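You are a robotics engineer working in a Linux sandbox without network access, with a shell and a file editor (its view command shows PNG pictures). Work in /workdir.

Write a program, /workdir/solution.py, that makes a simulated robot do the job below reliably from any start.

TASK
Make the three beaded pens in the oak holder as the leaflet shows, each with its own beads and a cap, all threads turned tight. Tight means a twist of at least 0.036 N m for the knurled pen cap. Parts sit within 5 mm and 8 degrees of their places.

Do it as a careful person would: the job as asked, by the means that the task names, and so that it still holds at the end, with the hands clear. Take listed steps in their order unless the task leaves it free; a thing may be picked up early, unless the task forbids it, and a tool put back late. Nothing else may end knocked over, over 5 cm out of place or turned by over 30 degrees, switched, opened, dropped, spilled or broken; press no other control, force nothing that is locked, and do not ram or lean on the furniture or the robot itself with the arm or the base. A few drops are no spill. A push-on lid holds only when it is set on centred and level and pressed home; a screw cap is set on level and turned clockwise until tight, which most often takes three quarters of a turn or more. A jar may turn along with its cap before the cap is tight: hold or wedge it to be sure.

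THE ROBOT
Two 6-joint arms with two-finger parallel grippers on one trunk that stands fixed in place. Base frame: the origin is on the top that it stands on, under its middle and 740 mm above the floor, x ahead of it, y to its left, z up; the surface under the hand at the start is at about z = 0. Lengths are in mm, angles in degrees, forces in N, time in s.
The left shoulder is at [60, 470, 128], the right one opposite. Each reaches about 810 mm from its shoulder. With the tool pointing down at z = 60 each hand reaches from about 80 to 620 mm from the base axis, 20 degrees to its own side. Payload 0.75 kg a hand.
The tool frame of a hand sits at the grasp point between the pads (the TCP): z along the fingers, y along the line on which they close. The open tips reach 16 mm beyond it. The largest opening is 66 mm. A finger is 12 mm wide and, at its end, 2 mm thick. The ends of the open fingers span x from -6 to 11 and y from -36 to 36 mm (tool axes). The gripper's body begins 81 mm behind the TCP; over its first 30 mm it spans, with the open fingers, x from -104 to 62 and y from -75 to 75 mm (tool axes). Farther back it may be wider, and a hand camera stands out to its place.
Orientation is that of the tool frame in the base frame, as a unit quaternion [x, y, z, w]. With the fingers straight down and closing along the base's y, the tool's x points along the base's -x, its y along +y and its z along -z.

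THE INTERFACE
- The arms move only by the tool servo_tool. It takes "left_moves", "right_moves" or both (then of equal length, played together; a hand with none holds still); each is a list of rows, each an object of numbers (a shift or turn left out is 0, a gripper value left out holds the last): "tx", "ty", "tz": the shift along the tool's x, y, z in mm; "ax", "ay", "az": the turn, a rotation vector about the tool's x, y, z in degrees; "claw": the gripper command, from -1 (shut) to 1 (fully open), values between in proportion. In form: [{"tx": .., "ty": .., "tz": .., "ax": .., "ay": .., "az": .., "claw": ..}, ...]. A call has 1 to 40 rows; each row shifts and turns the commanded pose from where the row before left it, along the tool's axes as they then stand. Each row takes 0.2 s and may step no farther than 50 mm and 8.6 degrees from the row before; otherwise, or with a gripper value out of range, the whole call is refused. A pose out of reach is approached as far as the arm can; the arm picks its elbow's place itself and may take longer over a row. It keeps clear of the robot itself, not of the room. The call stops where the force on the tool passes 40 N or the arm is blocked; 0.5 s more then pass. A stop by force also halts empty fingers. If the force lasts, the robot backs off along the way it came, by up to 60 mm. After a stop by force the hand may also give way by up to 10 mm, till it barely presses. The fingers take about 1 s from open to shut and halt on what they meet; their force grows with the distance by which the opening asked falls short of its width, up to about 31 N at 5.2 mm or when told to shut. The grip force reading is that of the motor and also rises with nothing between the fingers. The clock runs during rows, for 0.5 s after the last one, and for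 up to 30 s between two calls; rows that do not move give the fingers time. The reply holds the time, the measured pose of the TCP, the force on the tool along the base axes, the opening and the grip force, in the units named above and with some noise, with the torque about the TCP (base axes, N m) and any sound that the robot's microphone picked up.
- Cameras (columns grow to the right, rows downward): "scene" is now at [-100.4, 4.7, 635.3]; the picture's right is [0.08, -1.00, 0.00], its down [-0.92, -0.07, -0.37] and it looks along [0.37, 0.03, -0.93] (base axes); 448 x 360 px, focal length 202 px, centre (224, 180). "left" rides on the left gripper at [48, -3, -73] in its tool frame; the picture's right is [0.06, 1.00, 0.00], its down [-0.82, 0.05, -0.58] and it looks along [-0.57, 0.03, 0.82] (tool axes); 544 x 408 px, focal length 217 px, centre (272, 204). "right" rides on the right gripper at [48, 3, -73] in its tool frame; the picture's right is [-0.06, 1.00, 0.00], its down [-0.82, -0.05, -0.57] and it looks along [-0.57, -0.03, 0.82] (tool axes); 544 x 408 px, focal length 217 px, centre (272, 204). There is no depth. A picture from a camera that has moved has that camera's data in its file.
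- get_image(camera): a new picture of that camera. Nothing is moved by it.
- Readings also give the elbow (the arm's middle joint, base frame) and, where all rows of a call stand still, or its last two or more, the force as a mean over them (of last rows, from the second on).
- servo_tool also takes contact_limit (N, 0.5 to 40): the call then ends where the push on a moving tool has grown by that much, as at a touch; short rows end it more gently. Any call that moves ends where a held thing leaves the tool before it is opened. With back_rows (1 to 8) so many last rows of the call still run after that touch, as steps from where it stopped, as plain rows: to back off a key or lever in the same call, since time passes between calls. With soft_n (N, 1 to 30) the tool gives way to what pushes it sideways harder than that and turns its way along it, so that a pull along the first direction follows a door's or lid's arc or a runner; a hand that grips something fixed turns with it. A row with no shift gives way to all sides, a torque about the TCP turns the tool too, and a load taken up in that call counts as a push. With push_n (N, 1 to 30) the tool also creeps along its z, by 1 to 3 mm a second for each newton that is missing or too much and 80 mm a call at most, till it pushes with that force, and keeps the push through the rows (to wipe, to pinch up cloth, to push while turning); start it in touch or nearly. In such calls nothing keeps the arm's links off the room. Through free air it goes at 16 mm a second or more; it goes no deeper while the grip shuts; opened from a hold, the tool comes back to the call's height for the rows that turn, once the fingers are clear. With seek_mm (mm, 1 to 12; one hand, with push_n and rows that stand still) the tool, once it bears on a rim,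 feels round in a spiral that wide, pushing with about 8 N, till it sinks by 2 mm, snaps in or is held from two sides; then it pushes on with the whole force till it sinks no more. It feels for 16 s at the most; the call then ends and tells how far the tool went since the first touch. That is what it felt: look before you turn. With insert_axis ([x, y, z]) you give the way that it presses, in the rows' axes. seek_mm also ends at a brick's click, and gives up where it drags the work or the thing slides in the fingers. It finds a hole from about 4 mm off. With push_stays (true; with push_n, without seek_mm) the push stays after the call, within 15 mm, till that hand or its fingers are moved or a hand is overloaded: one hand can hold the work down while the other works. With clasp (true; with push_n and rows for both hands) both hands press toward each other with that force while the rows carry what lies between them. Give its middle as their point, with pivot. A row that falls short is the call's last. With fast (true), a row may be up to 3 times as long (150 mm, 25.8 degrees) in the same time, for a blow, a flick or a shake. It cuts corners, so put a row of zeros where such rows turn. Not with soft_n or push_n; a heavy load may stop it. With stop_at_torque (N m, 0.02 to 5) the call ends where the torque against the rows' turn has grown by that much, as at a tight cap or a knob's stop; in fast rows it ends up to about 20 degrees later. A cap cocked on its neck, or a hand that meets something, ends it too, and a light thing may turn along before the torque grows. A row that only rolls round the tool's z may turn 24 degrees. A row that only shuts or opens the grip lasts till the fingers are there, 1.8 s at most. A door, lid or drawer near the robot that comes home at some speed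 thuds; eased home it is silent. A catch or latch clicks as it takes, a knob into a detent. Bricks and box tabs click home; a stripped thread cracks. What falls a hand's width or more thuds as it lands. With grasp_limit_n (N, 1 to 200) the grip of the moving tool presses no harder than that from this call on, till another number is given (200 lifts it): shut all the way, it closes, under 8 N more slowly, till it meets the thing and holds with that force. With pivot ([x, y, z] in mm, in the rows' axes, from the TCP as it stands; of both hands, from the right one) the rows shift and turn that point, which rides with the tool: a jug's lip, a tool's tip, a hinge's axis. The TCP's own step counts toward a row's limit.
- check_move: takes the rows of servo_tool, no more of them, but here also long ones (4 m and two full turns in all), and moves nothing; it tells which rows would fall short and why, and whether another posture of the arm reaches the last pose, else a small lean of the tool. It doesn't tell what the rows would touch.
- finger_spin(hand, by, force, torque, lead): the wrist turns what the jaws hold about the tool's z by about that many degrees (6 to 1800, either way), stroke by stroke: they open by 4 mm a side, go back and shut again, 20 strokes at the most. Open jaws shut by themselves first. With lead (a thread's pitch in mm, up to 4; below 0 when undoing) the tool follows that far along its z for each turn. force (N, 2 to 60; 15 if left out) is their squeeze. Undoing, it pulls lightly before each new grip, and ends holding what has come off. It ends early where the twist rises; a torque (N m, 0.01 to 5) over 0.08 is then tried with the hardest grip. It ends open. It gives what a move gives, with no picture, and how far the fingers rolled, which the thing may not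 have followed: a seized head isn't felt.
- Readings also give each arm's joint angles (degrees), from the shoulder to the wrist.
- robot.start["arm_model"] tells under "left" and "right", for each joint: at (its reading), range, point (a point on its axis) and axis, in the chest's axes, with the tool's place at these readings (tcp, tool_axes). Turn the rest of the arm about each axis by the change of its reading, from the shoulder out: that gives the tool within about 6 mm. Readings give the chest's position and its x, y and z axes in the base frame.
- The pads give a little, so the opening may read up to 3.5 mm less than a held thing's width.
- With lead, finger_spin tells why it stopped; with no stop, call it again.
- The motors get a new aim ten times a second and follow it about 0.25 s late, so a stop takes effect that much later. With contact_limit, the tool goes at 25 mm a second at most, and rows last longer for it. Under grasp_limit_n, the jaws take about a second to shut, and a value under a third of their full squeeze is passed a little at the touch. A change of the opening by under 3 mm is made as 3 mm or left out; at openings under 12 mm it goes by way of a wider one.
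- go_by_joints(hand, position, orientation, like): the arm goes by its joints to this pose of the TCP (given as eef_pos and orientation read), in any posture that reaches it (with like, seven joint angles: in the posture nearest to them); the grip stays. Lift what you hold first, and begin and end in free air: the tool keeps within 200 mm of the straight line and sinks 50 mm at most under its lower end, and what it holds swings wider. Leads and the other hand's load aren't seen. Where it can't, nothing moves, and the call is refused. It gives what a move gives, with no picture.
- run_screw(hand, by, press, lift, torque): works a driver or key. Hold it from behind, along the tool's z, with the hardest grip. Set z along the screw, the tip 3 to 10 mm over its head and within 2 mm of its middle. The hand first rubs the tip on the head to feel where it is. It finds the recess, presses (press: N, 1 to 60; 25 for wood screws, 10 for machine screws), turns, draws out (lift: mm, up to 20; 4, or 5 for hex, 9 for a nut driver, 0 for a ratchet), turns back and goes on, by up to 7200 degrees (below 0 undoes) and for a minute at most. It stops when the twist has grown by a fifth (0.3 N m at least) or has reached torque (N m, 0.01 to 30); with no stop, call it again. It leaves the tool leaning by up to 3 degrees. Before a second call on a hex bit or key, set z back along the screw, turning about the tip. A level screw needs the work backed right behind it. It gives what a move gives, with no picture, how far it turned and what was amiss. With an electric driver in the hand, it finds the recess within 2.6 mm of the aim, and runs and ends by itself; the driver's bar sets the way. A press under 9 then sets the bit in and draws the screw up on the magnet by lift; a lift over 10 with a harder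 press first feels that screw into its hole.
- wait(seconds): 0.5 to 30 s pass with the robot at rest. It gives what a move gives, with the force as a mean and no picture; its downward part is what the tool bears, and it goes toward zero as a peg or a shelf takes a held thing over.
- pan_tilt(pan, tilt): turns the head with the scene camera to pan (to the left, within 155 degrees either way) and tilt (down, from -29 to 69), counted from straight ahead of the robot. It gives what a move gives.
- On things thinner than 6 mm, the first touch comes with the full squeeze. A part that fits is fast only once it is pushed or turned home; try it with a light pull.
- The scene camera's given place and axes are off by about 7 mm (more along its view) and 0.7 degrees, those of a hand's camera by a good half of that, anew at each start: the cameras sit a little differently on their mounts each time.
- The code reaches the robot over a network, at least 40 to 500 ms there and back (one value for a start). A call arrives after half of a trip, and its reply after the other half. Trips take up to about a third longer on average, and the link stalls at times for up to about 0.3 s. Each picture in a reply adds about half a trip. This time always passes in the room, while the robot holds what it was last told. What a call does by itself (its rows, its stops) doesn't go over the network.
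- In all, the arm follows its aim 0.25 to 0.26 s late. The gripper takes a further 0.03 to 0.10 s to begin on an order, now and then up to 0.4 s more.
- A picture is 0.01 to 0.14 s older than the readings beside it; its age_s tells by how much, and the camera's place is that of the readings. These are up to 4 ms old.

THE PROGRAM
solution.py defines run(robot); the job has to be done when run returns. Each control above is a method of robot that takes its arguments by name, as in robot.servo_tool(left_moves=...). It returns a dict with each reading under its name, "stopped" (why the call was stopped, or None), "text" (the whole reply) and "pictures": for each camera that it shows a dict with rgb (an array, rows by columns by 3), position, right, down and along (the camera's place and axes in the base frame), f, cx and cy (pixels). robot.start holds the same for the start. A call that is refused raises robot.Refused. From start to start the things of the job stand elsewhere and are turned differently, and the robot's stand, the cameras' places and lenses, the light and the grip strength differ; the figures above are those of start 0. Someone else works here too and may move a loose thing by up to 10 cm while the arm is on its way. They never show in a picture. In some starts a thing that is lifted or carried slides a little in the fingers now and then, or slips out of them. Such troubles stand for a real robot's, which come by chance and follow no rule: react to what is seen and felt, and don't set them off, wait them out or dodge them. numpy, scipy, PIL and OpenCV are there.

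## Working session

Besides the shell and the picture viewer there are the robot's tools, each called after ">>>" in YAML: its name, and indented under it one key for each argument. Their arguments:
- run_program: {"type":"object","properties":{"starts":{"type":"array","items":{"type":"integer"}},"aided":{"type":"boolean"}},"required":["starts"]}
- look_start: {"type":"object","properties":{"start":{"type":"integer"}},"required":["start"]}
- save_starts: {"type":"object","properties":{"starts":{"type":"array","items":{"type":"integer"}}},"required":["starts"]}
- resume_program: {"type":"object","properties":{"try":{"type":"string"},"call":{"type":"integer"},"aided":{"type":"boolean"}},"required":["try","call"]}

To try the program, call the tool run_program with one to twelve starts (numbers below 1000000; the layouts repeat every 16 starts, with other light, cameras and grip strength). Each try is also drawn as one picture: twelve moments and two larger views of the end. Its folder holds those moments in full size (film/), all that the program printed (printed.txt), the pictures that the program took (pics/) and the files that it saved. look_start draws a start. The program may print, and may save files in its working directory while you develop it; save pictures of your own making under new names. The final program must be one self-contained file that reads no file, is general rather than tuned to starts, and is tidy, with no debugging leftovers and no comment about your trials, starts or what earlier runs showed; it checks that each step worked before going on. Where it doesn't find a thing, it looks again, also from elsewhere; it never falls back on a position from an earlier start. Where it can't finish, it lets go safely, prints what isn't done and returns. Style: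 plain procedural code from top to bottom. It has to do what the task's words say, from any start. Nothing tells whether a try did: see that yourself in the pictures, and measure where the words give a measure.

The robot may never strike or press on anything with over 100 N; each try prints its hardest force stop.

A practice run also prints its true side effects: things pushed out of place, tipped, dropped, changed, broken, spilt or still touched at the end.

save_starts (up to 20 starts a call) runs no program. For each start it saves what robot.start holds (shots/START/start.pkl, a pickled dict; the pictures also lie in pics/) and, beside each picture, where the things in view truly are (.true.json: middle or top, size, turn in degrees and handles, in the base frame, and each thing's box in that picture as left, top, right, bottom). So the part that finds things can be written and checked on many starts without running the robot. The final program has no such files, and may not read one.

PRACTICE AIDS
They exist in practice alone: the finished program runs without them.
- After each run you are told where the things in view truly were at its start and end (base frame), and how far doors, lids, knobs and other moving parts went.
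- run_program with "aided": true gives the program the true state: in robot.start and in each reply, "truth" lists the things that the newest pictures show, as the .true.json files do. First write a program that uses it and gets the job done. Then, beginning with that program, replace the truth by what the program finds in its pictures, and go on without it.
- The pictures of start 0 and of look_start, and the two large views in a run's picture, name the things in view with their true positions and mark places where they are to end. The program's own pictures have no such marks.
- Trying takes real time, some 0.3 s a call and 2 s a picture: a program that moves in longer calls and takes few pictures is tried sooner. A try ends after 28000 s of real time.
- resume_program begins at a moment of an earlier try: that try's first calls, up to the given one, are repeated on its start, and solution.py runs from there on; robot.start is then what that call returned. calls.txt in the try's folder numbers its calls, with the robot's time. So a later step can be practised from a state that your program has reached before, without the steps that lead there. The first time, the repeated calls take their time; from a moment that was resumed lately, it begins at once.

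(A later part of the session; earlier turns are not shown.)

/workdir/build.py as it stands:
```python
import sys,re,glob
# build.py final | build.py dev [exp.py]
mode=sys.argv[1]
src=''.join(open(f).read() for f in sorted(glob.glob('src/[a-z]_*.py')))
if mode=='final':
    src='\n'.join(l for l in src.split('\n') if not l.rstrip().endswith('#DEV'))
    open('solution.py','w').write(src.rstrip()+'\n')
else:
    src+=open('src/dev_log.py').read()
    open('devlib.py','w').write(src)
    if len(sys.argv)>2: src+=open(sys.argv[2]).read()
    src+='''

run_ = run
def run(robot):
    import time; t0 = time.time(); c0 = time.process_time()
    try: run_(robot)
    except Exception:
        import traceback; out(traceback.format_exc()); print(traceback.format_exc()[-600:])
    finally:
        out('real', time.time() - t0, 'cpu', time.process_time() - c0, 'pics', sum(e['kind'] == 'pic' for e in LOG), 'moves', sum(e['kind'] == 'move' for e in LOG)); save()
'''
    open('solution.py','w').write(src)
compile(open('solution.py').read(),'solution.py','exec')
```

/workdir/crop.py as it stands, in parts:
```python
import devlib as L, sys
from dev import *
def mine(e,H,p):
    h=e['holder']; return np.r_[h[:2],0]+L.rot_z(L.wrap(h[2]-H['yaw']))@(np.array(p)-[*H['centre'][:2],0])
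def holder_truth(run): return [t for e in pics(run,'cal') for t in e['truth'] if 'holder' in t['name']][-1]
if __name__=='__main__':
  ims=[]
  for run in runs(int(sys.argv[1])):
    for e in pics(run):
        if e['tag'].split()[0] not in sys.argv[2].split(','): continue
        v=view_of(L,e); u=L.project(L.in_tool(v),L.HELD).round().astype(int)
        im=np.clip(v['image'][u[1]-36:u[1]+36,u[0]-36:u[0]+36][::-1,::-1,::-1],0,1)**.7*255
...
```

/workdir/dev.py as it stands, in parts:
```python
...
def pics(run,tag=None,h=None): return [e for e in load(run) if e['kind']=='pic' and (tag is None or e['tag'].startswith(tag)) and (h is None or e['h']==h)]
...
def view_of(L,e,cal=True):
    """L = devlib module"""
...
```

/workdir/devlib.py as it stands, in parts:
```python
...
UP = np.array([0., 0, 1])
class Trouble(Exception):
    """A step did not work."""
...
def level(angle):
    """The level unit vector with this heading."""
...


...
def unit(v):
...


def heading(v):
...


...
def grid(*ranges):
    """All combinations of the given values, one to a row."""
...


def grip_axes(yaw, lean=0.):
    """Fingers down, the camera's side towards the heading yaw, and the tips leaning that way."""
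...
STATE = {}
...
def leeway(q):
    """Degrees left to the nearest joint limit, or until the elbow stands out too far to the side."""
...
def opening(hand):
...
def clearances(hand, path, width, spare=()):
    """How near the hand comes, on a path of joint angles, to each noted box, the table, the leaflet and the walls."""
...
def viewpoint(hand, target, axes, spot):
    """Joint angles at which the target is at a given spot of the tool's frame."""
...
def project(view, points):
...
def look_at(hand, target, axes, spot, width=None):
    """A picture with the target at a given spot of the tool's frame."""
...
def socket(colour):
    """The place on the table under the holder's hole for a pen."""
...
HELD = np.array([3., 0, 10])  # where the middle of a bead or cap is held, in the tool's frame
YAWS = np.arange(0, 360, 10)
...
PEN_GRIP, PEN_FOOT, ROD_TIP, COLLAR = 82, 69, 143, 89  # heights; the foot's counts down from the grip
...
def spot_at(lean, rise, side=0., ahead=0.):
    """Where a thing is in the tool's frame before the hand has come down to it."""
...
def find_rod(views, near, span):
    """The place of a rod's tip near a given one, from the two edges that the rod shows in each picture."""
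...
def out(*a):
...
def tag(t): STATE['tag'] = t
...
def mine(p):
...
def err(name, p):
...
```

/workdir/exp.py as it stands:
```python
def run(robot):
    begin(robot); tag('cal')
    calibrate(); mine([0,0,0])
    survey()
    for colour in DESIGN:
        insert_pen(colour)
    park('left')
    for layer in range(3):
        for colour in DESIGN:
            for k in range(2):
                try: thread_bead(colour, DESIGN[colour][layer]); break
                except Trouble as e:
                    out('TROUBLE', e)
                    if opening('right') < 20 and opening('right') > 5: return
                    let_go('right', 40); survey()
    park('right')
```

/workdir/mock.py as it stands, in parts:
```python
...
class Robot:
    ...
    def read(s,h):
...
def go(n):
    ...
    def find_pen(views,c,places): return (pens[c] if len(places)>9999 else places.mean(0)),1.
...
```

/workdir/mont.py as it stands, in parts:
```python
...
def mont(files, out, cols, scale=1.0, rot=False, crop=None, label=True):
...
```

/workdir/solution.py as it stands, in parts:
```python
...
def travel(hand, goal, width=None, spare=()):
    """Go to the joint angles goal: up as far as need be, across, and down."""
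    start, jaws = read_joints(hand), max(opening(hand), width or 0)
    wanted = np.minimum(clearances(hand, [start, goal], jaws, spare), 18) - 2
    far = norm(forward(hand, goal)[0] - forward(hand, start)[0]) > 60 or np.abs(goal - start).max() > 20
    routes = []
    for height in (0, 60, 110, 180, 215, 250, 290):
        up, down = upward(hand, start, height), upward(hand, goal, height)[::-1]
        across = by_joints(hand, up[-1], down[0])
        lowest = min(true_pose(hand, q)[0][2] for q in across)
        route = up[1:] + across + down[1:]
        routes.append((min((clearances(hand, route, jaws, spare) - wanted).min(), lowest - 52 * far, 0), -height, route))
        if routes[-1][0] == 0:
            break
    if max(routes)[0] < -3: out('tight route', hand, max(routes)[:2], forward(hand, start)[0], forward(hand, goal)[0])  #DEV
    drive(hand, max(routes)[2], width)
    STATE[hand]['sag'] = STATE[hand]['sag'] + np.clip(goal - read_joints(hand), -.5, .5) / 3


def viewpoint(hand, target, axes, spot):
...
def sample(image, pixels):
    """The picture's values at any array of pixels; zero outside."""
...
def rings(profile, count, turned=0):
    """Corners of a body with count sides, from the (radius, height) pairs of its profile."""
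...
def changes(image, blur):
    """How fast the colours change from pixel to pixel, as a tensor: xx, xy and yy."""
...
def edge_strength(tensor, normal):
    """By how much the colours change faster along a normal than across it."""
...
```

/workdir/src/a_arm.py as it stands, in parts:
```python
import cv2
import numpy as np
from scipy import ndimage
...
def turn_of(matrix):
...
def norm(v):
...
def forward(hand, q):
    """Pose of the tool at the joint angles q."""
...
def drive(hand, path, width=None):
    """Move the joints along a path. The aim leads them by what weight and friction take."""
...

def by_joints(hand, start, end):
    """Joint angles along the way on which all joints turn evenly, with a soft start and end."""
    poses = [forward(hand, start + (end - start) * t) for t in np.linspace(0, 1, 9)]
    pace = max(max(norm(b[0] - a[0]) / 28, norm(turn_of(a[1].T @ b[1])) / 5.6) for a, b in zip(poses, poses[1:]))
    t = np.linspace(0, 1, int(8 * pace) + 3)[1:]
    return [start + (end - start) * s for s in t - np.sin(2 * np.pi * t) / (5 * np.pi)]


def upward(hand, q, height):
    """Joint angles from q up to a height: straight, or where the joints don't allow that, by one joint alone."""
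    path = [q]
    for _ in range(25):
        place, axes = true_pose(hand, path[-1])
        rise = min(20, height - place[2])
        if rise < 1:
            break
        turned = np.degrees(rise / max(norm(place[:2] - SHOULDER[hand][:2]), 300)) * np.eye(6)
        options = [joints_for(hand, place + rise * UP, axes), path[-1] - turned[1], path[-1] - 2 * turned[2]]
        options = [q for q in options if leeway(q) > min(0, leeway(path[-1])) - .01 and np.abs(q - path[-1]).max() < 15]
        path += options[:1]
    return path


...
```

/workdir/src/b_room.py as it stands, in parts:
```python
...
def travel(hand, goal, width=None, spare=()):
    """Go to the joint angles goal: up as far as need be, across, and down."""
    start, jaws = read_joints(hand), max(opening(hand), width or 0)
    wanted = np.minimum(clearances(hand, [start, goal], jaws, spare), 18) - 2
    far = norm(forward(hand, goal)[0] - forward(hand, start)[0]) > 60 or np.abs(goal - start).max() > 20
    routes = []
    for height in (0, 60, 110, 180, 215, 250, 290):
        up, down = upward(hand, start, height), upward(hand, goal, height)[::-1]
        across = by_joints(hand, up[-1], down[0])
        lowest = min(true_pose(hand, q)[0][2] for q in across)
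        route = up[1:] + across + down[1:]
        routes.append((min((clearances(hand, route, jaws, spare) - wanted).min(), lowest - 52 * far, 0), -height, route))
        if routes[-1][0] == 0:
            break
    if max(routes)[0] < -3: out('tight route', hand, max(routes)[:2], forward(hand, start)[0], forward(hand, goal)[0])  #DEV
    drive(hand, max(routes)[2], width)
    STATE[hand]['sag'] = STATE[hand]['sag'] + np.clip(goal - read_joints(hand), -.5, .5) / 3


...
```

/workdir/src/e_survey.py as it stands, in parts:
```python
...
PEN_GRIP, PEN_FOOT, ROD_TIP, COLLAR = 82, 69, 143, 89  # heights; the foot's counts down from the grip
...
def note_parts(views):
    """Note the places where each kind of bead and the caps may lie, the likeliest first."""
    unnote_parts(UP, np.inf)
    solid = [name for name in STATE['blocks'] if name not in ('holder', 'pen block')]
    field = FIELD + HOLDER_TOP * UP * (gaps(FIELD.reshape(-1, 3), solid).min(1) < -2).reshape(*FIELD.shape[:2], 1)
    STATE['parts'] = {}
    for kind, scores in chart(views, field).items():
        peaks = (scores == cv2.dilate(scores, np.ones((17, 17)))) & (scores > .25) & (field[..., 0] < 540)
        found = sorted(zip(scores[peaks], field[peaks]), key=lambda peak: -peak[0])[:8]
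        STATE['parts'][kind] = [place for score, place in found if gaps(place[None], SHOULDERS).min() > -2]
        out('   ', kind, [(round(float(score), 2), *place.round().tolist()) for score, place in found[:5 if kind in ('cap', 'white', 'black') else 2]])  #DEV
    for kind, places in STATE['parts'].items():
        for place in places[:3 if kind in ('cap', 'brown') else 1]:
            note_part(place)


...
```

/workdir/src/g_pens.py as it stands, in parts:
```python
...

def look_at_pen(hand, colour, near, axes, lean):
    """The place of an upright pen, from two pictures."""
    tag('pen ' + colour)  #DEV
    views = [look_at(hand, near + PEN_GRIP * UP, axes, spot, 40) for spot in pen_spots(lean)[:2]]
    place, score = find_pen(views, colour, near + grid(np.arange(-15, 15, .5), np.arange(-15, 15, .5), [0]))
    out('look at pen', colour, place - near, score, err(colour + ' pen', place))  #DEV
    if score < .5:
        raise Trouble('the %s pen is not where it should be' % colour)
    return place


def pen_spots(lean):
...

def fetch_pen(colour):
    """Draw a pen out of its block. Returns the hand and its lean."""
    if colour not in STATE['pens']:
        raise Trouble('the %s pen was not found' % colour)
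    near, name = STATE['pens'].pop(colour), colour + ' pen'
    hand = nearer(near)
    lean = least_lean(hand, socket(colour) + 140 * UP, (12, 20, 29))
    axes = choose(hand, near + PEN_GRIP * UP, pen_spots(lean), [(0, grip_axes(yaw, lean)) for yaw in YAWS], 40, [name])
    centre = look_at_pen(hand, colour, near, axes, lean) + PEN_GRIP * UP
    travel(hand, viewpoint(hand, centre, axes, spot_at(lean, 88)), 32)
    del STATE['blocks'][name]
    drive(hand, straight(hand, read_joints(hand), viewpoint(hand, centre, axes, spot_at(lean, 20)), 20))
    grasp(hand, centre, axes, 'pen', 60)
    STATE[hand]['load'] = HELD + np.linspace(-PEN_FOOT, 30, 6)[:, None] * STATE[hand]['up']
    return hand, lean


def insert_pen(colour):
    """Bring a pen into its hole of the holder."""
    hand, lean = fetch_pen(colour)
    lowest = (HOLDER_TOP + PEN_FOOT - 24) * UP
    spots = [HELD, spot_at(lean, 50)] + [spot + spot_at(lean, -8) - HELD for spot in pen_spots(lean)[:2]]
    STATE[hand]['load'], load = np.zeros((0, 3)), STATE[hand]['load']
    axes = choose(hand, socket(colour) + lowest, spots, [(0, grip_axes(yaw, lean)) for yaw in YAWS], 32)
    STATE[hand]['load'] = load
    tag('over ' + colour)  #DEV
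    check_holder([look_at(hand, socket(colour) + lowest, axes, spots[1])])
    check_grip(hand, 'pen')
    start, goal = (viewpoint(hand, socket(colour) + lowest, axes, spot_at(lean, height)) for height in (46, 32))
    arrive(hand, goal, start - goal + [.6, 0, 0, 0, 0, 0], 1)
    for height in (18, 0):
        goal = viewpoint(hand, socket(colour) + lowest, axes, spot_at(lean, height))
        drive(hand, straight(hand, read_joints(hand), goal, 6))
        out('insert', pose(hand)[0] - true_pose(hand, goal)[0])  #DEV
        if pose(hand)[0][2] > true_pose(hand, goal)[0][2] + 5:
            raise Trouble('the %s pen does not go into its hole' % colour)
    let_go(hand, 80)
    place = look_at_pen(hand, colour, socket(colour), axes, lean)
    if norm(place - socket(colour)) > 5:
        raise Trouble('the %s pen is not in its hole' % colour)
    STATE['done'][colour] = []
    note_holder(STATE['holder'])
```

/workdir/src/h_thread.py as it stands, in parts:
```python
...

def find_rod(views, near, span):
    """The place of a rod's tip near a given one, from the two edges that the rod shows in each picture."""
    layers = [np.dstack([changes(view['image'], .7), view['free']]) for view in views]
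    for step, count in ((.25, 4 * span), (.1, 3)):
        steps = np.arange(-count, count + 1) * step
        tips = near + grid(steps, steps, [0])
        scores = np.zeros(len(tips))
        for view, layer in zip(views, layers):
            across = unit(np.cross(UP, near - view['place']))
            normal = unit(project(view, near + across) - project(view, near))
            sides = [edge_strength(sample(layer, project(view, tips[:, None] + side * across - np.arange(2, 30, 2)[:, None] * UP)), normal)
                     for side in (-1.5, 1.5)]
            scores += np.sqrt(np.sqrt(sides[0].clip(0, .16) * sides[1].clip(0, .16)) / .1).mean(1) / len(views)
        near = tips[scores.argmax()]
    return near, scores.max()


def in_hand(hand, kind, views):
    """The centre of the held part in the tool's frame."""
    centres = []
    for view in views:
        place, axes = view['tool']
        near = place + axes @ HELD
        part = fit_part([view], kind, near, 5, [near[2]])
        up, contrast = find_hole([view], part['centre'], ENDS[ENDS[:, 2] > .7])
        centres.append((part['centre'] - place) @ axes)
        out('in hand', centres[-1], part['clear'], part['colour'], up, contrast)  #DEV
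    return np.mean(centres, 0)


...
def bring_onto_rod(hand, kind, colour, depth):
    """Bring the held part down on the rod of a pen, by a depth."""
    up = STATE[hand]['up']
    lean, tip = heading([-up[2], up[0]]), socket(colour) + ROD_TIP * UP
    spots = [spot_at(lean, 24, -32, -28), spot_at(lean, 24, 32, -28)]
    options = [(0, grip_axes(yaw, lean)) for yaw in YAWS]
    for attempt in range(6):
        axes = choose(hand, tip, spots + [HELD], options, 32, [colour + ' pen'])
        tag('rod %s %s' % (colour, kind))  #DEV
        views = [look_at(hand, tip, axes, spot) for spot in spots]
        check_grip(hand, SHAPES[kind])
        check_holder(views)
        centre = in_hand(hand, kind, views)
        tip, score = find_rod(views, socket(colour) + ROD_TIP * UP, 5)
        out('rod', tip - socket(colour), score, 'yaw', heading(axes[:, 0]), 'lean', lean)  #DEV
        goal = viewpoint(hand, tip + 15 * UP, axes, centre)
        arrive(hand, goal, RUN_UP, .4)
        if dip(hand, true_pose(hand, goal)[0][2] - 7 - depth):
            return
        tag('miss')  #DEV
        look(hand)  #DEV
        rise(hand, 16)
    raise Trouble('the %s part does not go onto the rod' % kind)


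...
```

```bash
cd /workdir && python - <<'E'
s=open('src/g_pens.py').read()
a=s.index("def look_at_pen"); b=s.index("def fetch_pen")
s=s[:a]+'''def cross_views(hand, target, axes, height, width=None):
    """Two pictures past the fingers, from a height above an upright thing and from directions that cross."""
    ways = {}
    for way in (-150, -135, -120, 120, 135, 150, 180, -10, 10):
        eye = axes @ (STATE[hand]['eye'] - HELD) * [1, 1, 0]
        spot = HELD + (eye + 42 * level(heading(axes[:, 0]) + way) - height * UP) @ axes
        q = viewpoint(hand, target, axes, spot)
        if leeway(q) > 2 and clearances(hand, [q], width or opening(hand)).min() > 2:
            ways[way] = spot
    pairs = [(abs(level(a - b)[1]) + (abs(a) + abs(b)) / 1000, a, b) for a in ways for b in ways if abs(level(a - b)[1]) > .45]
    if not pairs:
        raise Trouble('the %s hand has no view of %s' % (hand, np.round(target)))
    out('   ways', max(pairs))  #DEV
    return [look_at(hand, target, axes, ways[way], width) for way in max(pairs)[1:]]


def look_at_pen(hand, colour, near, axes):
    """The place of an upright pen."""
    tag('pen ' + colour)  #DEV
    views = cross_views(hand, near, axes, PEN_GRIP + 88, 66)
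    place, score = find_pen(views, colour, near + grid(np.arange(-15, 15, .5), np.arange(-15, 15, .5), [0]))
    out('look at pen', colour, place - near, score, err(colour + ' pen', place))  #DEV
    if score < .5:
        raise Trouble('the %s pen is not where it should be' % colour)
    return place


'''+s[b:]
s=s.replace("pen_spots(lean), [(0, grip_axes(yaw, lean)) for yaw in YAWS], 40, [name])","[HELD, spot_at(lean, 88)], [(0, grip_axes(yaw, lean)) for yaw in YAWS], 32, [name])")
s=s.replace("colour, near, axes, lean) + PEN","colour, near, axes) + PEN").replace("socket(colour), axes, lean)","socket(colour), axes)")
s=s.replace("    spots = [HELD, spot_at(lean, 50)] + [spot + spot_at(lean, -8) - HELD for spot in pen_spots(lean)[:2]]\n","    spots = [HELD, spot_at(lean, 50), spot_at(lean, 80)]\n")
s=s.replace("socket(colour) + 140 * UP, (12, 20, 29))","socket(colour) + 170 * UP, (12, 20, 29))")
open('src/g_pens.py','w').write(s)
s=open('src/h_thread.py').read()
s=s.replace("    spots = [spot_at(lean, 24, -32, -28), spot_at(lean, 24, 32, -28)]\n","")
s=s.replace("spots + [HELD], options","[spot_at(lean, -5), spot_at(lean, 30, 0, -10)], options")
s=s.replace("[look_at(hand, tip, axes, spot) for spot in spots]","cross_views(hand, tip, axes, 26)")
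open('src/h_thread.py','w').write(s)
E
python build.py dev exp.py && time SHOW=tight,TROUBLE,rod,hover python mock.py 0 2>&1 | tail -50 | cut -c1-200;  time python mock.py 1 2 3 4 5 6 7 8 9 10 11 12 13 14 15 2>&1 | grep -v "^ \|^$\|Traceback" | cut -c1-200
```

```text
hover [0. 0. 0.] 1 1 yaw 133.0 lean 29
rod [  0.   0. 143.] 1 yaw 119.99999999999999 lean 29.00181055096943
hover [0. 0. 0.] 1 1 yaw -65.0 lean 29
rod [  0.   0. 143.] 1 yaw 100.0 lean 29.002465201322334
hover [0. 0. 0.] 1 1 yaw 119.99999999999997 lean 29
rod [  0.   0. 143.] 1 yaw 90.0 lean 29.00838703560066
hover [0. 0. 0.] 1 1 yaw 63.999999999999986 lean 29
rod [  0.   0. 143.] 1 yaw 100.0 lean 28.990123716592574
hover [0. 0. 0.] 1 1 yaw 119.99999999999997 lean 29
rod [  0.   0. 143.] 1 yaw 100.0 lean 29.01089239027035
hover [0. 0. 0.] 1 1 yaw 157.0 lean 29
rod [  0.   0. 143.] 1 yaw 100.0 lean 29.028551747902952
hover [0. 0. 0.] 1 1 yaw 152.0 lean 29
rod [  0.   0. 143.] 1 yaw 140.0 lean 29.019527177663374
hover [0. 0. 0.] 1 1 yaw 78.0 lean 29
rod [  0.   0. 143.] 1 yaw 90.0 lean 28.992720549889537
hover [0. 0. 0.] 1 1 yaw 139.0 lean 29
rod [  0.   0. 143.] 1 yaw 90.0 lean 28.997516077696933
0 time 375 {'pink': 3, 'teal': 3, 'purple': 3}
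1 time 382 {'pink': 3, 'teal': 3, 'purple': 3}
tight route left (np.float64(-4.348847964537256), -290) [189.4   37.48 199.64] [228.9  -31.   225.77]
2 time 406 {'pink': 3, 'teal': 3, 'purple': 3}
3 time 424 {'pink': 3, 'teal': 3, 'purple': 3}
4 time 453 {'pink': 3, 'teal': 3, 'purple': 3}
5 time 438 {'pink': 3, 'teal': 3, 'purple': 3}
6 time 436 {'pink': 3, 'teal': 3, 'purple': 3}
7 time 493 {'pink': 3, 'teal': 3, 'purple': 3}
tight route right (np.float64(-24.36108331995792), -180) [217.9   36.78 177.22] [ 143.85 -156.16   47.29]
tight route right (np.float64(-29.912822204216866), -290) [ 138.8  -185.03   45.38] [355.25  86.15 176.29]
8 time 523 {'pink': 3, 'teal': 3, 'purple': 3}
9 time 441 {'pink': 3, 'teal': 3, 'purple': 3}
tight route right (np.float64(-13.616675208678856), -290) [252.61  90.03 176.15] [169.72 -97.36  55.29]
tight route right (np.float64(-6.863921947181012), -290) [ 180.   -125.56   55.24] [ 184.94 -115.82   48.29]
tight route right (np.float64(-11.873047162609495), -290) [297.14 128.78 176.25] [ 109.   -256.53   47.29]
tight route right (np.float64(-47.500796141556194), -290) [  73.23 -259.11   45.33] [237.56 123.6  176.29]
10 time 415 {'pink': 3, 'teal': 3, 'purple': 3}
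tight route right (np.float64(-12.80976267466589), -290) [261.36 122.5  172.85] [ 207.43 -105.75   55.29]
11 time 390 {'pink': 3, 'teal': 3, 'purple': 3}
12 time 446 {'pink': 3, 'teal': 3, 'purple': 3}
TROUBLE the right hand has no way to [448. -83.   9.]
13 time 528 {'pink': 3, 'teal': 3, 'purple': 3}
tight route right (np.float64(-6.714528038438857), -290) [213.97  88.58 173.93] [205.43 -98.75  55.29]
14 time 390 {'pink': 3, 'teal': 3, 'purple': 3}
15 time 401 {'pink': 3, 'teal': 3, 'purple': 3}
real	0m3.615s
user	0m3.772s
sys	0m0.115s

real	0m53.492s
user	0m54.115s
sys	0m0.566s
```

>>> run_program:
  starts: [0]
  aided: true

```text
start 0: the program ran to its end; ended at 240 s after 104 calls; force stops 0; side effects: none; picture: runs/022_start0/film.png
truly, at the start (base frame, mm): oak pen holder middle [284.0, -17.0, 23.0], turned -175.0 degrees; pink pen blank middle [363.0, 225.0, 82.0], turned -94.0 degrees; purple round bead middle [323.0, -270.0, 16.0], turned 143.0 degrees; white cube bead middle [396.0, -215.0, 16.0], turned -116.0 degrees; orange faceted bead middle [182.0, -293.0, 16.0], turned 152.0 degrees; teal pen blank middle [370.0, 345.0, 82.0], turned -94.0 degrees; yellow cube bead middle [422.0, -310.0, 16.0], turned -155.0 degrees; black round bead middle [377.0, -176.0, 16.0], turned -142.0 degrees; purple pen blank middle [367.0, 285.0, 82.0], turned -94.0 degrees; pink round bead middle [258.0, -182.0, 16.0], turned 67.0 degrees; blue cube bead middle [264.0, -127.0, 16.0], turned 49.0 degrees; brown round bead middle [305.0, -196.0, 16.0], turned -90.0 degrees; bead board middle [305.0, -224.0, 7.0], turned -90.0 degrees; brown round bead middle [375.0, -252.0, 16.0], turned -90.0 degrees; brown round bead middle [235.0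, -251.0, 16.0], turned -90.0 degrees; pen blank board middle [307.0, 289.0, 23.0], turned -94.0 degrees
truly, at the end (base frame, mm): oak pen holder middle [284.0, -17.0, 23.0], turned -175.0 degrees; pink pen blank middle [344.0, -12.0, 74.0], turned 140.0 degrees; purple round bead middle [323.0, -270.0, 16.0], turned 143.0 degrees; white cube bead middle [396.0, -215.0, 16.0], turned -116.0 degrees; orange faceted bead middle [182.0, -293.0, 16.0], turned 152.0 degrees; teal pen blank middle [370.0, 345.0, 82.0], turned -94.0 degrees; yellow cube bead middle [422.0, -310.0, 16.0], turned -155.0 degrees; red faceted bead middle [194.0, -210.0, 16.0], turned -154.0 degrees; black round bead middle [377.0, -176.0, 16.0], turned -142.0 degrees; purple pen blank middle [366.0, 285.0, 82.0], turned -94.0 degrees; pink round bead middle [258.0, -182.0, 16.0], turned 67.0 degrees; blue cube bead middle [264.0, -127.0, 16.0], turned 49.0 degrees; knurled pen cap middle [228.0, 398.0, 16.0], turned -172.0 degrees; knurled pen cap middle [81.0, 212.0, 8.0], turned -67.0 degrees; beaded pen leaflet middle [563.0, -59.0, 133.0], turned -88.0 degrees; brown round bead middle [305.0, -196.0, 16.0], turned -90.0 degrees
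Traceback (most recent call last):
  File "solution.py", line 1329, in run
    try: run_(robot)
         ~~~~^^^^^^^
  File "solution.py", line 1313, in run
    insert_pen(colour)
    ~~~~~~~~~~^^^^^^^^
  File "solution.py", line 1168, in insert_pen
    place = look_at_pen(hand, colour, socket(colour), axes)
  File "solution.py", line 1127, in look_at_pen
    raise Trouble('the %s pen is not where it should be' % colour)
<run_path>.Trouble: the pink pen is not where it should be
```

```bash
cd /workdir && cut -c1-220 runs/022_start0/out.txt | grep -v "^ *File\|^    " | head -40; python v.py 022_start0 -t pen over -c 3 -g .8
```

```text
  11.4 scene holder [288. -15.   5.] 1.41 [('oak pen holder', [284.0, -17.0, 23.0], -175.0, 0)]
 107.3 adjust [283.18 -16.13 184.88] 0.44 122.89 [ 0.56 -0.14  0.2  -1.34 -0.36  1.33] [-0.03  0.31 -0.24] [ 48.28  -3.57 -70.96] [-0.86 -0.   -0.3 ] [-0.36 -0.16  0.54  1.11 -0.41 -0.84] [ 0.03 -0.31 -0.  ] [ 46.39   4.
 187.1 survey holder [ 0.33  0.14 -0.  ] 47.75 16
 187.1 pen pink [362.5  226.88   0.  ] 0.93 ('err', array([ -0.17,   1.17, -82.  ]), 0)
 187.1 pen teal [370.   348.75   0.  ] 0.77 ('err', array([  0.08,   3.06, -82.  ]), 0)
 187.1 pen purple [366.25 286.88   0.  ] 0.94 ('err', array([ -0.54,   1.18, -82.  ]), 0)
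 187.1     purple [(0.93, 321.0, -269.0, 12.0), (0.65, 365.0, 285.0, 57.0)]
 187.1     pink [(0.86, 256.0, -180.0, 12.0), (0.63, 361.0, 226.0, 57.0)]
 187.1     black [(0.82, 376.0, -176.0, 12.0), (0.39, 359.0, 189.0, 12.0), (0.38, 186.0, -159.0, 12.0), (0.35, 239.0, -260.0, 12.0), (0.35, 269.0, -138.0, 12.0)]
 187.1     brown [(0.87, 232.0, -250.0, 12.0), (0.85, 304.0, -195.0, 12.0)]
 187.1     white [(0.78, 395.0, -212.0, 12.0), (0.65, 82.0, 214.0, 12.0), (0.49, 198.0, -51.0, 57.0), (0.44, 228.0, 401.0, 12.0), (0.38, 498.0, 0.0, 12.0)]
 187.1     yellow [(0.79, 421.0, -310.0, 12.0), (0.3, 171.0, 585.0, 12.0)]
 187.1     blue [(0.78, 262.0, -125.0, 12.0)]
 187.1     orange [(0.87, 179.0, -292.0, 12.0), (0.39, 266.0, 536.0, 12.0)]
 187.1     red [(0.89, 190.0, -209.0, 12.0), (0.37, 196.0, 568.0, 12.0)]
 187.1     green [(0.86, 180.0, -148.0, 12.0)]
 187.1     cap [(0.89, 396.0, -212.0, 12.0), (0.69, 82.0, 214.0, 12.0), (0.69, 231.0, 395.0, 12.0), (0.66, 224.0, 330.0, 12.0), (0.49, 198.0, -51.0, 57.0)]
 187.1    ways (np.float64(1.27), 150, -120)
 201.1 look at pen pink [-1.05  1.03  0.  ] 0.67 ('err', array([ -1.22,   2.19, -82.  ]), 0)
 209.4 arrive 2 [ 0.12 -0.22  0.82]
 211.2 grip pen 9.7
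 218.7 check holder [ 0.15 -0.11  0.05] 36.0
 228.1 arrive 4 [-0.19  0.71 -0.64]
 229.6 insert [-0.14  0.68 -0.45]
 231.1 insert [1.49 0.11 1.07]
 234.9    ways (np.float64(1.27), 150, -120)
 238.9 look at pen pink [5.  1.5 0. ] 0.01 ('err', array([  5.25,   1.8 , -74.  ]), 0)
 238.9 Traceback (most recent call last):
<run_path>.Trouble: the pink pen is not where it should be

 238.9 real 94.86 cpu 11.64 pics 40 moves 59
```

View /workdir/tmp/m.png

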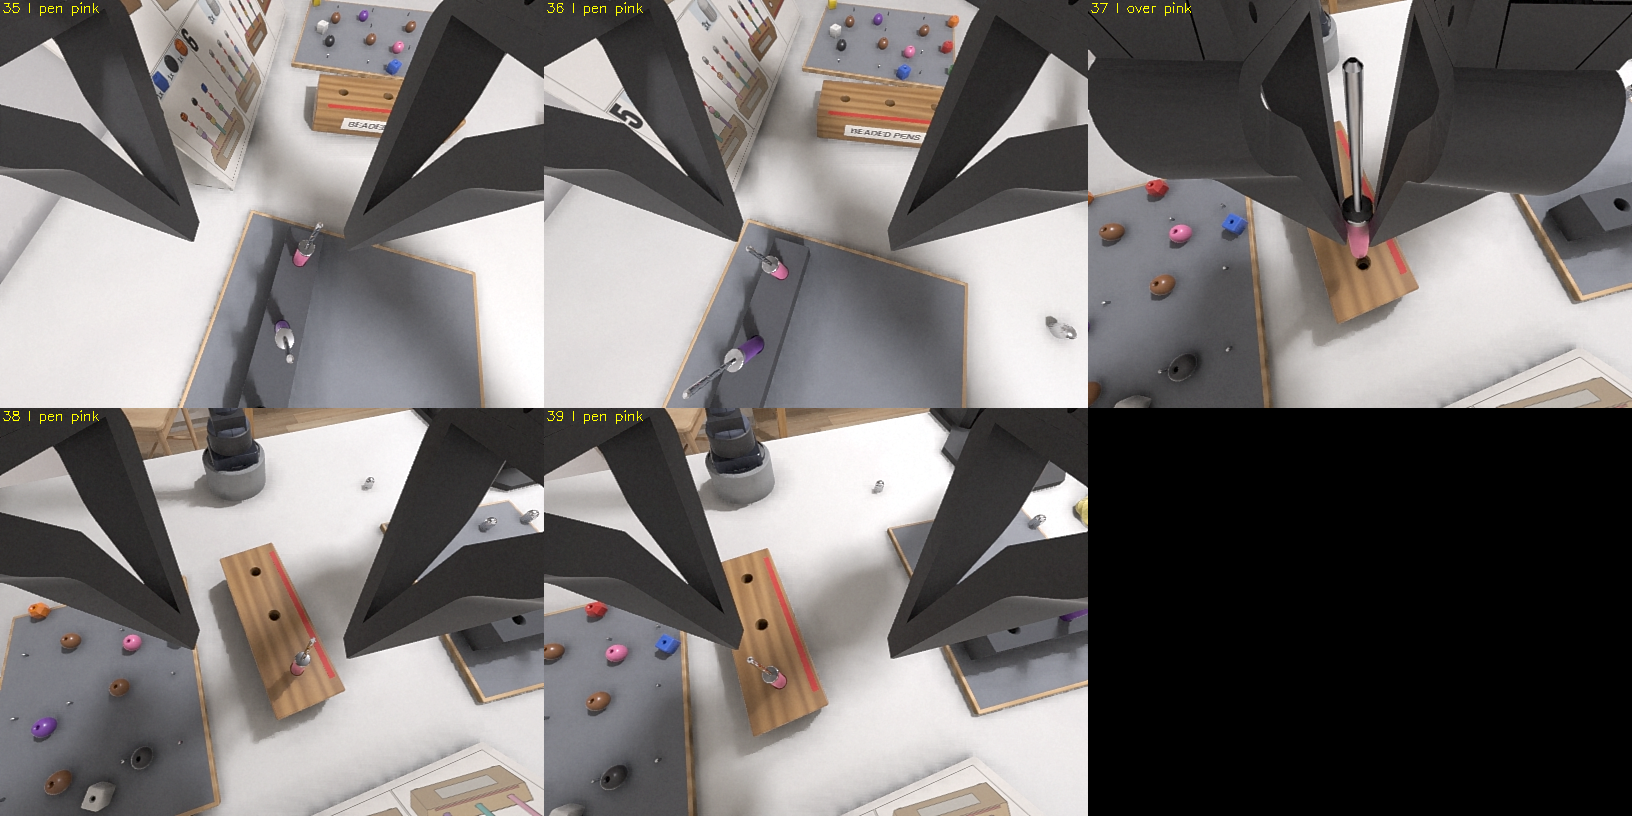

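```bash
cd /workdir && cat > t9.py <<'E'
import devlib as L, sys
from dev import *
from crop import mine, holder_truth
def draw_rod(v,tip,r=30,z=5):
    c=L.project(v,tip-10*L.UP); u=c.round().astype(int)
    im=np.pad(np.clip(v['image'],0,1),((r,r),(r,r),(0,0)))[u[1]:u[1]+2*r,u[0]:u[0]+2*r][...,::-1]**.8*255
    im=cv2.resize(im.astype(np.uint8),None,fx=z,fy=z,interpolation=cv2.INTER_CUBIC)
    f=lambda p:tuple(((p-u+r+.5)*z-.5).round().astype(int))
    a=L.unit(np.cross(L.UP,tip-v['place']))
    for s in(-1.5,1.5):
        for d in (0,10,20,30): cv2.circle(im,f(L.project(v,tip+s*a-d*L.UP)),1,(0,255,0),-1)
    return im
if __name__=='__main__':
    run='022_start0';H=holder_truth(run);P=pics(run,'pen');ims=[]
    for a,b in zip(P[::2],P[1::2]):
        V=[view_of(L,a),view_of(L,b)]; t=[t for t in a['truth'] if t['name']=='pink pen blank'][0]; p=mine(a,H,t['centre'])+69*L.UP
        tip,s=L.find_rod(V,p+[2,-2,0],8); print(tip-p,s); ims+=[draw_rod(v,tip) for v in V]
    mont(ims,'tmp/a.png',4)
E
python t9.py
```

```text
[-0.55  0.35  0.  ] 0.9666081819462846
[-1.15 -0.25  0.  ] 0.7932219900467173
```

View /workdir/tmp/a.png

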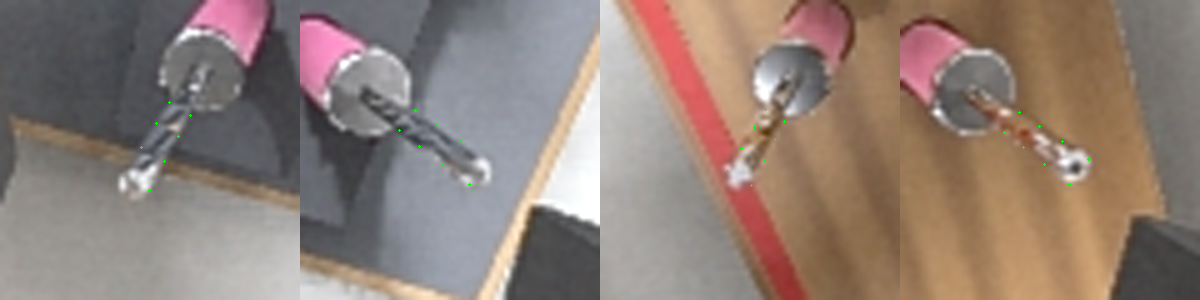

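```bash
cd /workdir && python - <<'E'
s=open('src/h_thread.py').read()
a=s.index("def find_rod"); b=s.index("def in_hand")
s=s[:a]+s[b:]
s=s.replace("cross_views(hand, tip, axes, 26)","cross_views(hand, tip, axes, 24)")
s=s.replace("find_rod(views, socket(colour) + ROD_TIP * UP, 5)","find_rod(views, socket(colour) + ROD_TIP * UP, 5)")
open('src/h_thread.py','w').write(s)
s=open('src/g_pens.py').read()
s=s.replace('''"""Two pictures past''','''"""Three pictures past''')
a=s.index("    pairs = ["); b=s.index("def fetch_pen")
s=s[:a]+'''    spreads = [(sum(abs(level(a - b)[1]) for a, b in combinations(three, 2)) + sum(map(abs, three)) / 1000, three) for three in combinations(ways, 3)]
    if not spreads or max(spreads)[0] < 1.3:
        raise Trouble('the %s hand has no view of %s' % (hand, np.round(target)))
    return [look_at(hand, target, axes, ways[way], width) for way in max(spreads)[1]]


def find_rod(views, near, span):
    """The place of a rod's tip near a given one, and how well it shows: as a bright disc, with two edges below it."""
    layers = [np.dstack([changes(view['image'], .7), cv2.GaussianBlur(np.log(view['image'].min(2) + .2), (0, 0), .7)]) for view in views]
    ring = rings([(1, 0)], 12)
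    for step, count, heights in ((.4, span / .4, [-3, -1.5, 0, 1.5, 3]), (.1, 4, [-.8, -.4, 0, .4, .8])):
        steps = np.arange(-count, count + .1) * step
        tips = near + grid(steps, steps, heights)
        scores = np.zeros((3, len(tips)))
        for view, layer in zip(views, layers):
            def around(offsets):
                return sample(layer, project(view, tips)[:, None] + project(view, near + offsets) - project(view, near))

            def strength(offsets, normals):
                return np.sqrt(edge_strength(around(offsets), unit(project(view, near + normals) - project(view, near))).clip(0, .16) / .1)

            across, shaft = unit(np.cross(UP, near - view['place'])), -np.arange(4, 22, 2)[:, None] * UP
            scores[0] += np.sqrt(strength(shaft + 1.5 * across, across) * strength(shaft - 1.5 * across, across)).mean(1)
            scores[1] += strength(1.6 * ring, ring).mean(1)
            scores[2] += np.tanh(around(1.1 * ring)[..., 3].mean(1) - around(2.4 * ring)[..., 3].mean(1))
        best = scores.sum(0).argmax()
        near = tips[best]
    out('   rod terms', scores[:, best] / len(views))  #DEV
    return near, scores[:, best].sum() / len(views)


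def look_at_pen(hand, colour, near, axes):
    """The place on the table under the tip of an upright pen."""
    tag('pen ' + colour)  #DEV
    tip, score = find_rod(cross_views(hand, near, axes, 20, 66), near, 7)
    out('look at pen', colour, tip - near, score, err(colour + ' pen', tip - 69 * UP))  #DEV
    if score < 1:
        raise Trouble('the %s pen is not where it should be' % colour)
    return tip * [1, 1, 0]


'''+s[b:]
s=s.replace("look_at_pen(hand, colour, near, axes) + PEN_GRIP","look_at_pen(hand, colour, near + 151 * UP, axes) + PEN_GRIP")
s=s.replace("look_at_pen(hand, colour, socket(colour), axes)","look_at_pen(hand, colour, socket(colour) + ROD_TIP * UP, axes)")
open('src/g_pens.py','w').write(s)
s=open('src/a_arm.py').read()
s=s.replace("import cv2\n","from itertools import combinations\n\nimport cv2\n")
open('src/a_arm.py','w').write(s)
s=open('src/e_survey.py').read()
s=s.replace("""        out('   ', kind, [(round(float(score), 2), *place.round().tolist()) for score, place in found[:5 if kind in ('cap', 'white', 'black') else 2]])  #DEV
""","""        out('found', kind, [(round(float(score), 2), *place.round().tolist()) for score, place in found[:5 if kind in ('cap', 'white', 'black') else 2]])  #DEV
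""")
open('src/e_survey.py','w').write(s)
E
python build.py dev exp.py && python t9.py; cat > d.py <<'E'
import mock, numpy as np, solution
import importlib
src=open('solution.py').read()
src=src.replace("    drive(hand, max(routes)[2], width)","""    if max(routes)[0] < -3:
        print(start.round(), goal.round()); names=list(n for n in STATE['blocks'] if n not in spare)+['table','leaflet','wall']
        for r in routes:
            c=clearances(hand, r[2], jaws, spare)-wanted; print('   ',round(r[0]),r[1],names[c.argmin()],c.min().round())
    drive(hand, max(routes)[2], width)""")
open('solution.py','w').write(src)
mock.go(10); mock.go(2)
E
python d.py | cut -c1-200 | head -60
```

```text
[-0.6  0.2 -0.7] 1.9654286944459762
[-1.  -0.1 -1.5] 2.2769020419913426
tight route right (np.float64(-13.618357278430452), -290) [252.42  90.07 176.09] [169.72 -97.36  55.29]
[  77.   34.   54.  -18.   70. -141.] [ 87.   9. 120. -38.  46. -88.]
    -23 0 purple pen -23.0
    -22 -60 purple pen -22.0
    -21 -110 purple pen -21.0
    -15 -180 head pole -15.0
    -16 -215 head pole -16.0
    -18 -250 head pole -18.0
    -14 -290 head pole -14.0
tight route right (np.float64(-6.866283920807774), -290) [ 179.97 -125.57   55.22] [ 184.94 -115.82   48.29]
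[ 85.   4. 126. -39.  44. -88.] [ 78.  28.  90. -13.  88. -25.]
    -13 0 head pole -13.0
    -13 -60 head pole -13.0
    -15 -110 head pole -15.0
    -16 -180 head pole -16.0
    -16 -215 head pole -16.0
    -14 -250 head pole -14.0
    -7 -290 head pole -7.0
tight route right (np.float64(-9.65164820019939), -290) [297.13 128.76 176.16] [ 109.   -256.53   47.29]
[  74.   43.   40.  -21.   69. -143.] [ 81.   6. 126.  -4.  77.  -7.]
    -24 0 purple pen -24.0
    -25 -60 purple pen -25.0
    -25 -110 teal pen -25.0
    -21 -180 head pole -21.0
    -21 -215 head pole -21.0
    -21 -250 head pole -21.0
    -10 -290 head pole -10.0
tight route right (np.float64(-46.664260723819325), -290) [  73.23 -259.12   45.33] [222.19 108.22 174.29]
[103.   0. 133. -18.  71. -28.] [ 67.  40.  44.  23.  78. 126.]
    -61 0 head pole -61.0
    -59 -60 head pole -59.0
    -58 -110 head pole -58.0
    -55 -180 head pole -55.0
    -57 -215 head pole -57.0
    -51 -250 head pole -51.0
    -47 -290 head pole -47.0
10 time 430 {'pink': 3, 'teal': 3, 'purple': 3}
tight route left (np.float64(-4.348831217170371), -290) [189.4   37.48 199.64] [228.9  -31.   225.77]
[ 83.   1. 101. -29.  55.  56.] [ 77.  37.  37. -15. 103.  73.]
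    -6 0 head pole -6.0
    -6 -60 head pole -6.0
    -6 -110 head pole -6.0
    -6 -180 head pole -6.0
    -6 -215 head pole -6.0
    -6 -250 head pole -6.0
    -4 -290 head pole -4.0
2 time 417 {'pink': 3, 'teal': 3, 'purple': 3}
```

```bash
cd /workdir && python - <<'E'
s=open('src/a_arm.py').read()
a=s.index("def by_joints"); b=s.index("def upward")
s=s[:a]+'''def by_joints(hand, start, end, bow=0):
    """Joint angles along the way on which all joints turn evenly, with a soft start and end. The waist may bow out on it."""
    def at(t):
        return start + (end - start) * t - [bow * np.sin(np.pi * t), 0, 0, 0, 0, 0]
    poses = [forward(hand, at(t)) for t in np.linspace(0, 1, 9)]
    pace = max(max(norm(b[0] - a[0]) / 28, norm(turn_of(a[1].T @ b[1])) / 5.6) for a, b in zip(poses, poses[1:]))
    return [at(t - np.sin(2 * np.pi * t) / (5 * np.pi)) for t in np.linspace(0, 1, int(8 * pace) + 3)[1:]]


'''+s[b:]
open('src/a_arm.py','w').write(s)
s=open('src/b_room.py').read()
s=s.replace("    for height in (0, 60, 110, 180, 215, 250, 290):\n","    for bow, height in grid([0, 12, 25, 40], [0, 60, 110, 180, 215, 250, 290]):\n")
s=s.replace("by_joints(hand, up[-1], down[0])","by_joints(hand, up[-1], down[0], bow)").replace("0), -height, route))","0), -len(routes), route))")
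open('src/b_room.py','w').write(s)
E
python build.py dev exp.py; python mock.py 2 8 10 11 14 2>&1 | grep -v "^ \|^$\|Traceback" | cut -c1-200
```

```text
2 time 416 {'pink': 3, 'teal': 3, 'purple': 3}
8 time 544 {'pink': 3, 'teal': 3, 'purple': 3}
10 time 427 {'pink': 3, 'teal': 3, 'purple': 3}
11 time 404 {'pink': 3, 'teal': 3, 'purple': 3}
14 time 407 {'pink': 3, 'teal': 3, 'purple': 3}
```

>>> run_program:
  starts: [0]
  aided: true

```text
start 0: the program ran to its end; ended at 332 s after 151 calls; force stops 0; side effects: bp pen purple is still touched; picture: runs/023_start0/film.png
truly, at the start (base frame, mm): oak pen holder middle [284.0, -17.0, 23.0], turned -175.0 degrees; pink pen blank middle [363.0, 225.0, 82.0], turned -94.0 degrees; purple round bead middle [323.0, -270.0, 16.0], turned 143.0 degrees; white cube bead middle [396.0, -215.0, 16.0], turned -116.0 degrees; orange faceted bead middle [182.0, -293.0, 16.0], turned 152.0 degrees; teal pen blank middle [370.0, 345.0, 82.0], turned -94.0 degrees; yellow cube bead middle [422.0, -310.0, 16.0], turned -155.0 degrees; black round bead middle [377.0, -176.0, 16.0], turned -142.0 degrees; purple pen blank middle [367.0, 285.0, 82.0], turned -94.0 degrees; pink round bead middle [258.0, -182.0, 16.0], turned 67.0 degrees; blue cube bead middle [264.0, -127.0, 16.0], turned 49.0 degrees; brown round bead middle [305.0, -196.0, 16.0], turned -90.0 degrees; bead board middle [305.0, -224.0, 7.0], turned -90.0 degrees; brown round bead middle [375.0, -252.0, 16.0], turned -90.0 degrees; brown round bead middle [235.0, -251.0, 16.0], turned -90.0 degrees; pen blank board middle [307.0, 289.0, 23.0], turned -94.0 degrees
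truly, at the end (base frame, mm): oak pen holder middle [284.0, -17.0, 23.0], turned -175.0 degrees; purple round bead middle [323.0, -270.0, 16.0], turned 143.0 degrees; white cube bead middle [396.0, -215.0, 16.0], turned -116.0 degrees; orange faceted bead middle [182.0, -293.0, 16.0], turned 152.0 degrees; teal pen blank middle [284.0, -17.0, 74.0], turned 108.0 degrees; yellow cube bead middle [422.0, -310.0, 16.0], turned -155.0 degrees; red faceted bead middle [194.0, -210.0, 16.0], turned -154.0 degrees; black round bead middle [377.0, -176.0, 16.0], turned -142.0 degrees; purple pen blank middle [233.0, -23.0, 114.0], turned 146.0 degrees; green faceted bead middle [182.0, -150.0, 16.0], turned 147.0 degrees; pink round bead middle [258.0, -182.0, 16.0], turned 67.0 degrees; blue cube bead middle [264.0, -127.0, 16.0], turned 49.0 degrees; brown round bead middle [305.0, -196.0, 16.0], turned -90.0 degrees; bead board middle [305.0, -224.0, 7.0], turned -90.0 degrees; brown round bead middle [235.0, -251.0, 16.0], turned -90.0 degrees; brown round bead middle [375.0, -252.0, 16.0], turned -90.0 degrees
Traceback (most recent call last):
  File "solution.py", line 1338, in run
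    try: run_(robot)
         ~~~~^^^^^^^
  File "solution.py", line 1322, in run
    insert_pen(colour)
    ~~~~~~~~~~^^^^^^^^
  File "solution.py", line 1192, in insert_pen
    raise Trouble('the %s pen does not go into its hole' % colour)
<run_path>.Trouble: the purple pen does not go into its hole
```

```bash
cd /workdir && cut -c1-220 runs/023_start0/out.txt | grep -v "^ *File\|^    \|found" | tail -n +7 | head -50; python v.py 023_start0 -t over -c 3 -g .8
```

```text
 202.8    rod terms [0.94 0.97 0.17]
 202.8 look at pen pink [-0.2 -1.1 -0.4] 2.08 ('err', array([ 0.39,  0.38, -0.4 ]), 0)
 211.1 arrive 2 [ 0.58 -0.55  0.48]
 212.9 grip pen 9.7
 220.7 check holder [-0.34 -0.24  0.37] 36.0
 229.9 arrive 4 [ 0.51  0.09 -0.09]
 231.4 insert [ 0.48 -0.15  2.41]
 233.2 insert [0.53 0.2  1.2 ]
 243.1    rod terms [0.63 0.81 0.26]
 243.1 look at pen pink [0.6 0.  0.8] 1.7 ('err', array([0.69, 0.19, 0.8 ]), 0)
 257.2    rod terms [0.92 0.71 0.1 ]
 257.2 look at pen teal [ 0.8 -3.8 -1.9] 1.72 ('err', array([ 1.6 , -0.42, -1.9 ]), 0)
 265.4 arrive 2 [-0.05  0.16  0.09]
 267.2 grip pen 9.4
 277.7 check holder [-0.18  0.45 -0.27] 47.0
 284.9 arrive 3 [ 0.84  0.05 -0.21]
 286.4 insert [ 0.75  0.92 -0.33]
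 288.0 insert [0.43 0.17 2.48]
 297.6    rod terms [0.8  0.84 0.29]
 297.6 look at pen teal [-0.9  0.1 -0.8] 1.93 ('err', array([-0.74,  0.35, -0.8 ]), 0)
 308.9    rod terms [1.01 0.82 0.24]
 308.9 look at pen purple [ 0.1 -1.1  0. ] 2.07 ('err', array([1.3 , 0.39, 0.  ]), 0)
 314.9 arrive 1 [ 0.89 -0.    0.8 ]
 316.7 grip pen 9.4
 324.8 check holder [7.17 0.58 0.11] 40.0
 329.8 arrive 2 [-0.88 -0.11 -1.24]
 331.4 insert [ 0.39 -1.05  5.6 ]
 331.4 Traceback (most recent call last):
<run_path>.Trouble: the purple pen does not go into its hole

 331.4 real 123.75 cpu 12.38 pics 53 moves 93
```

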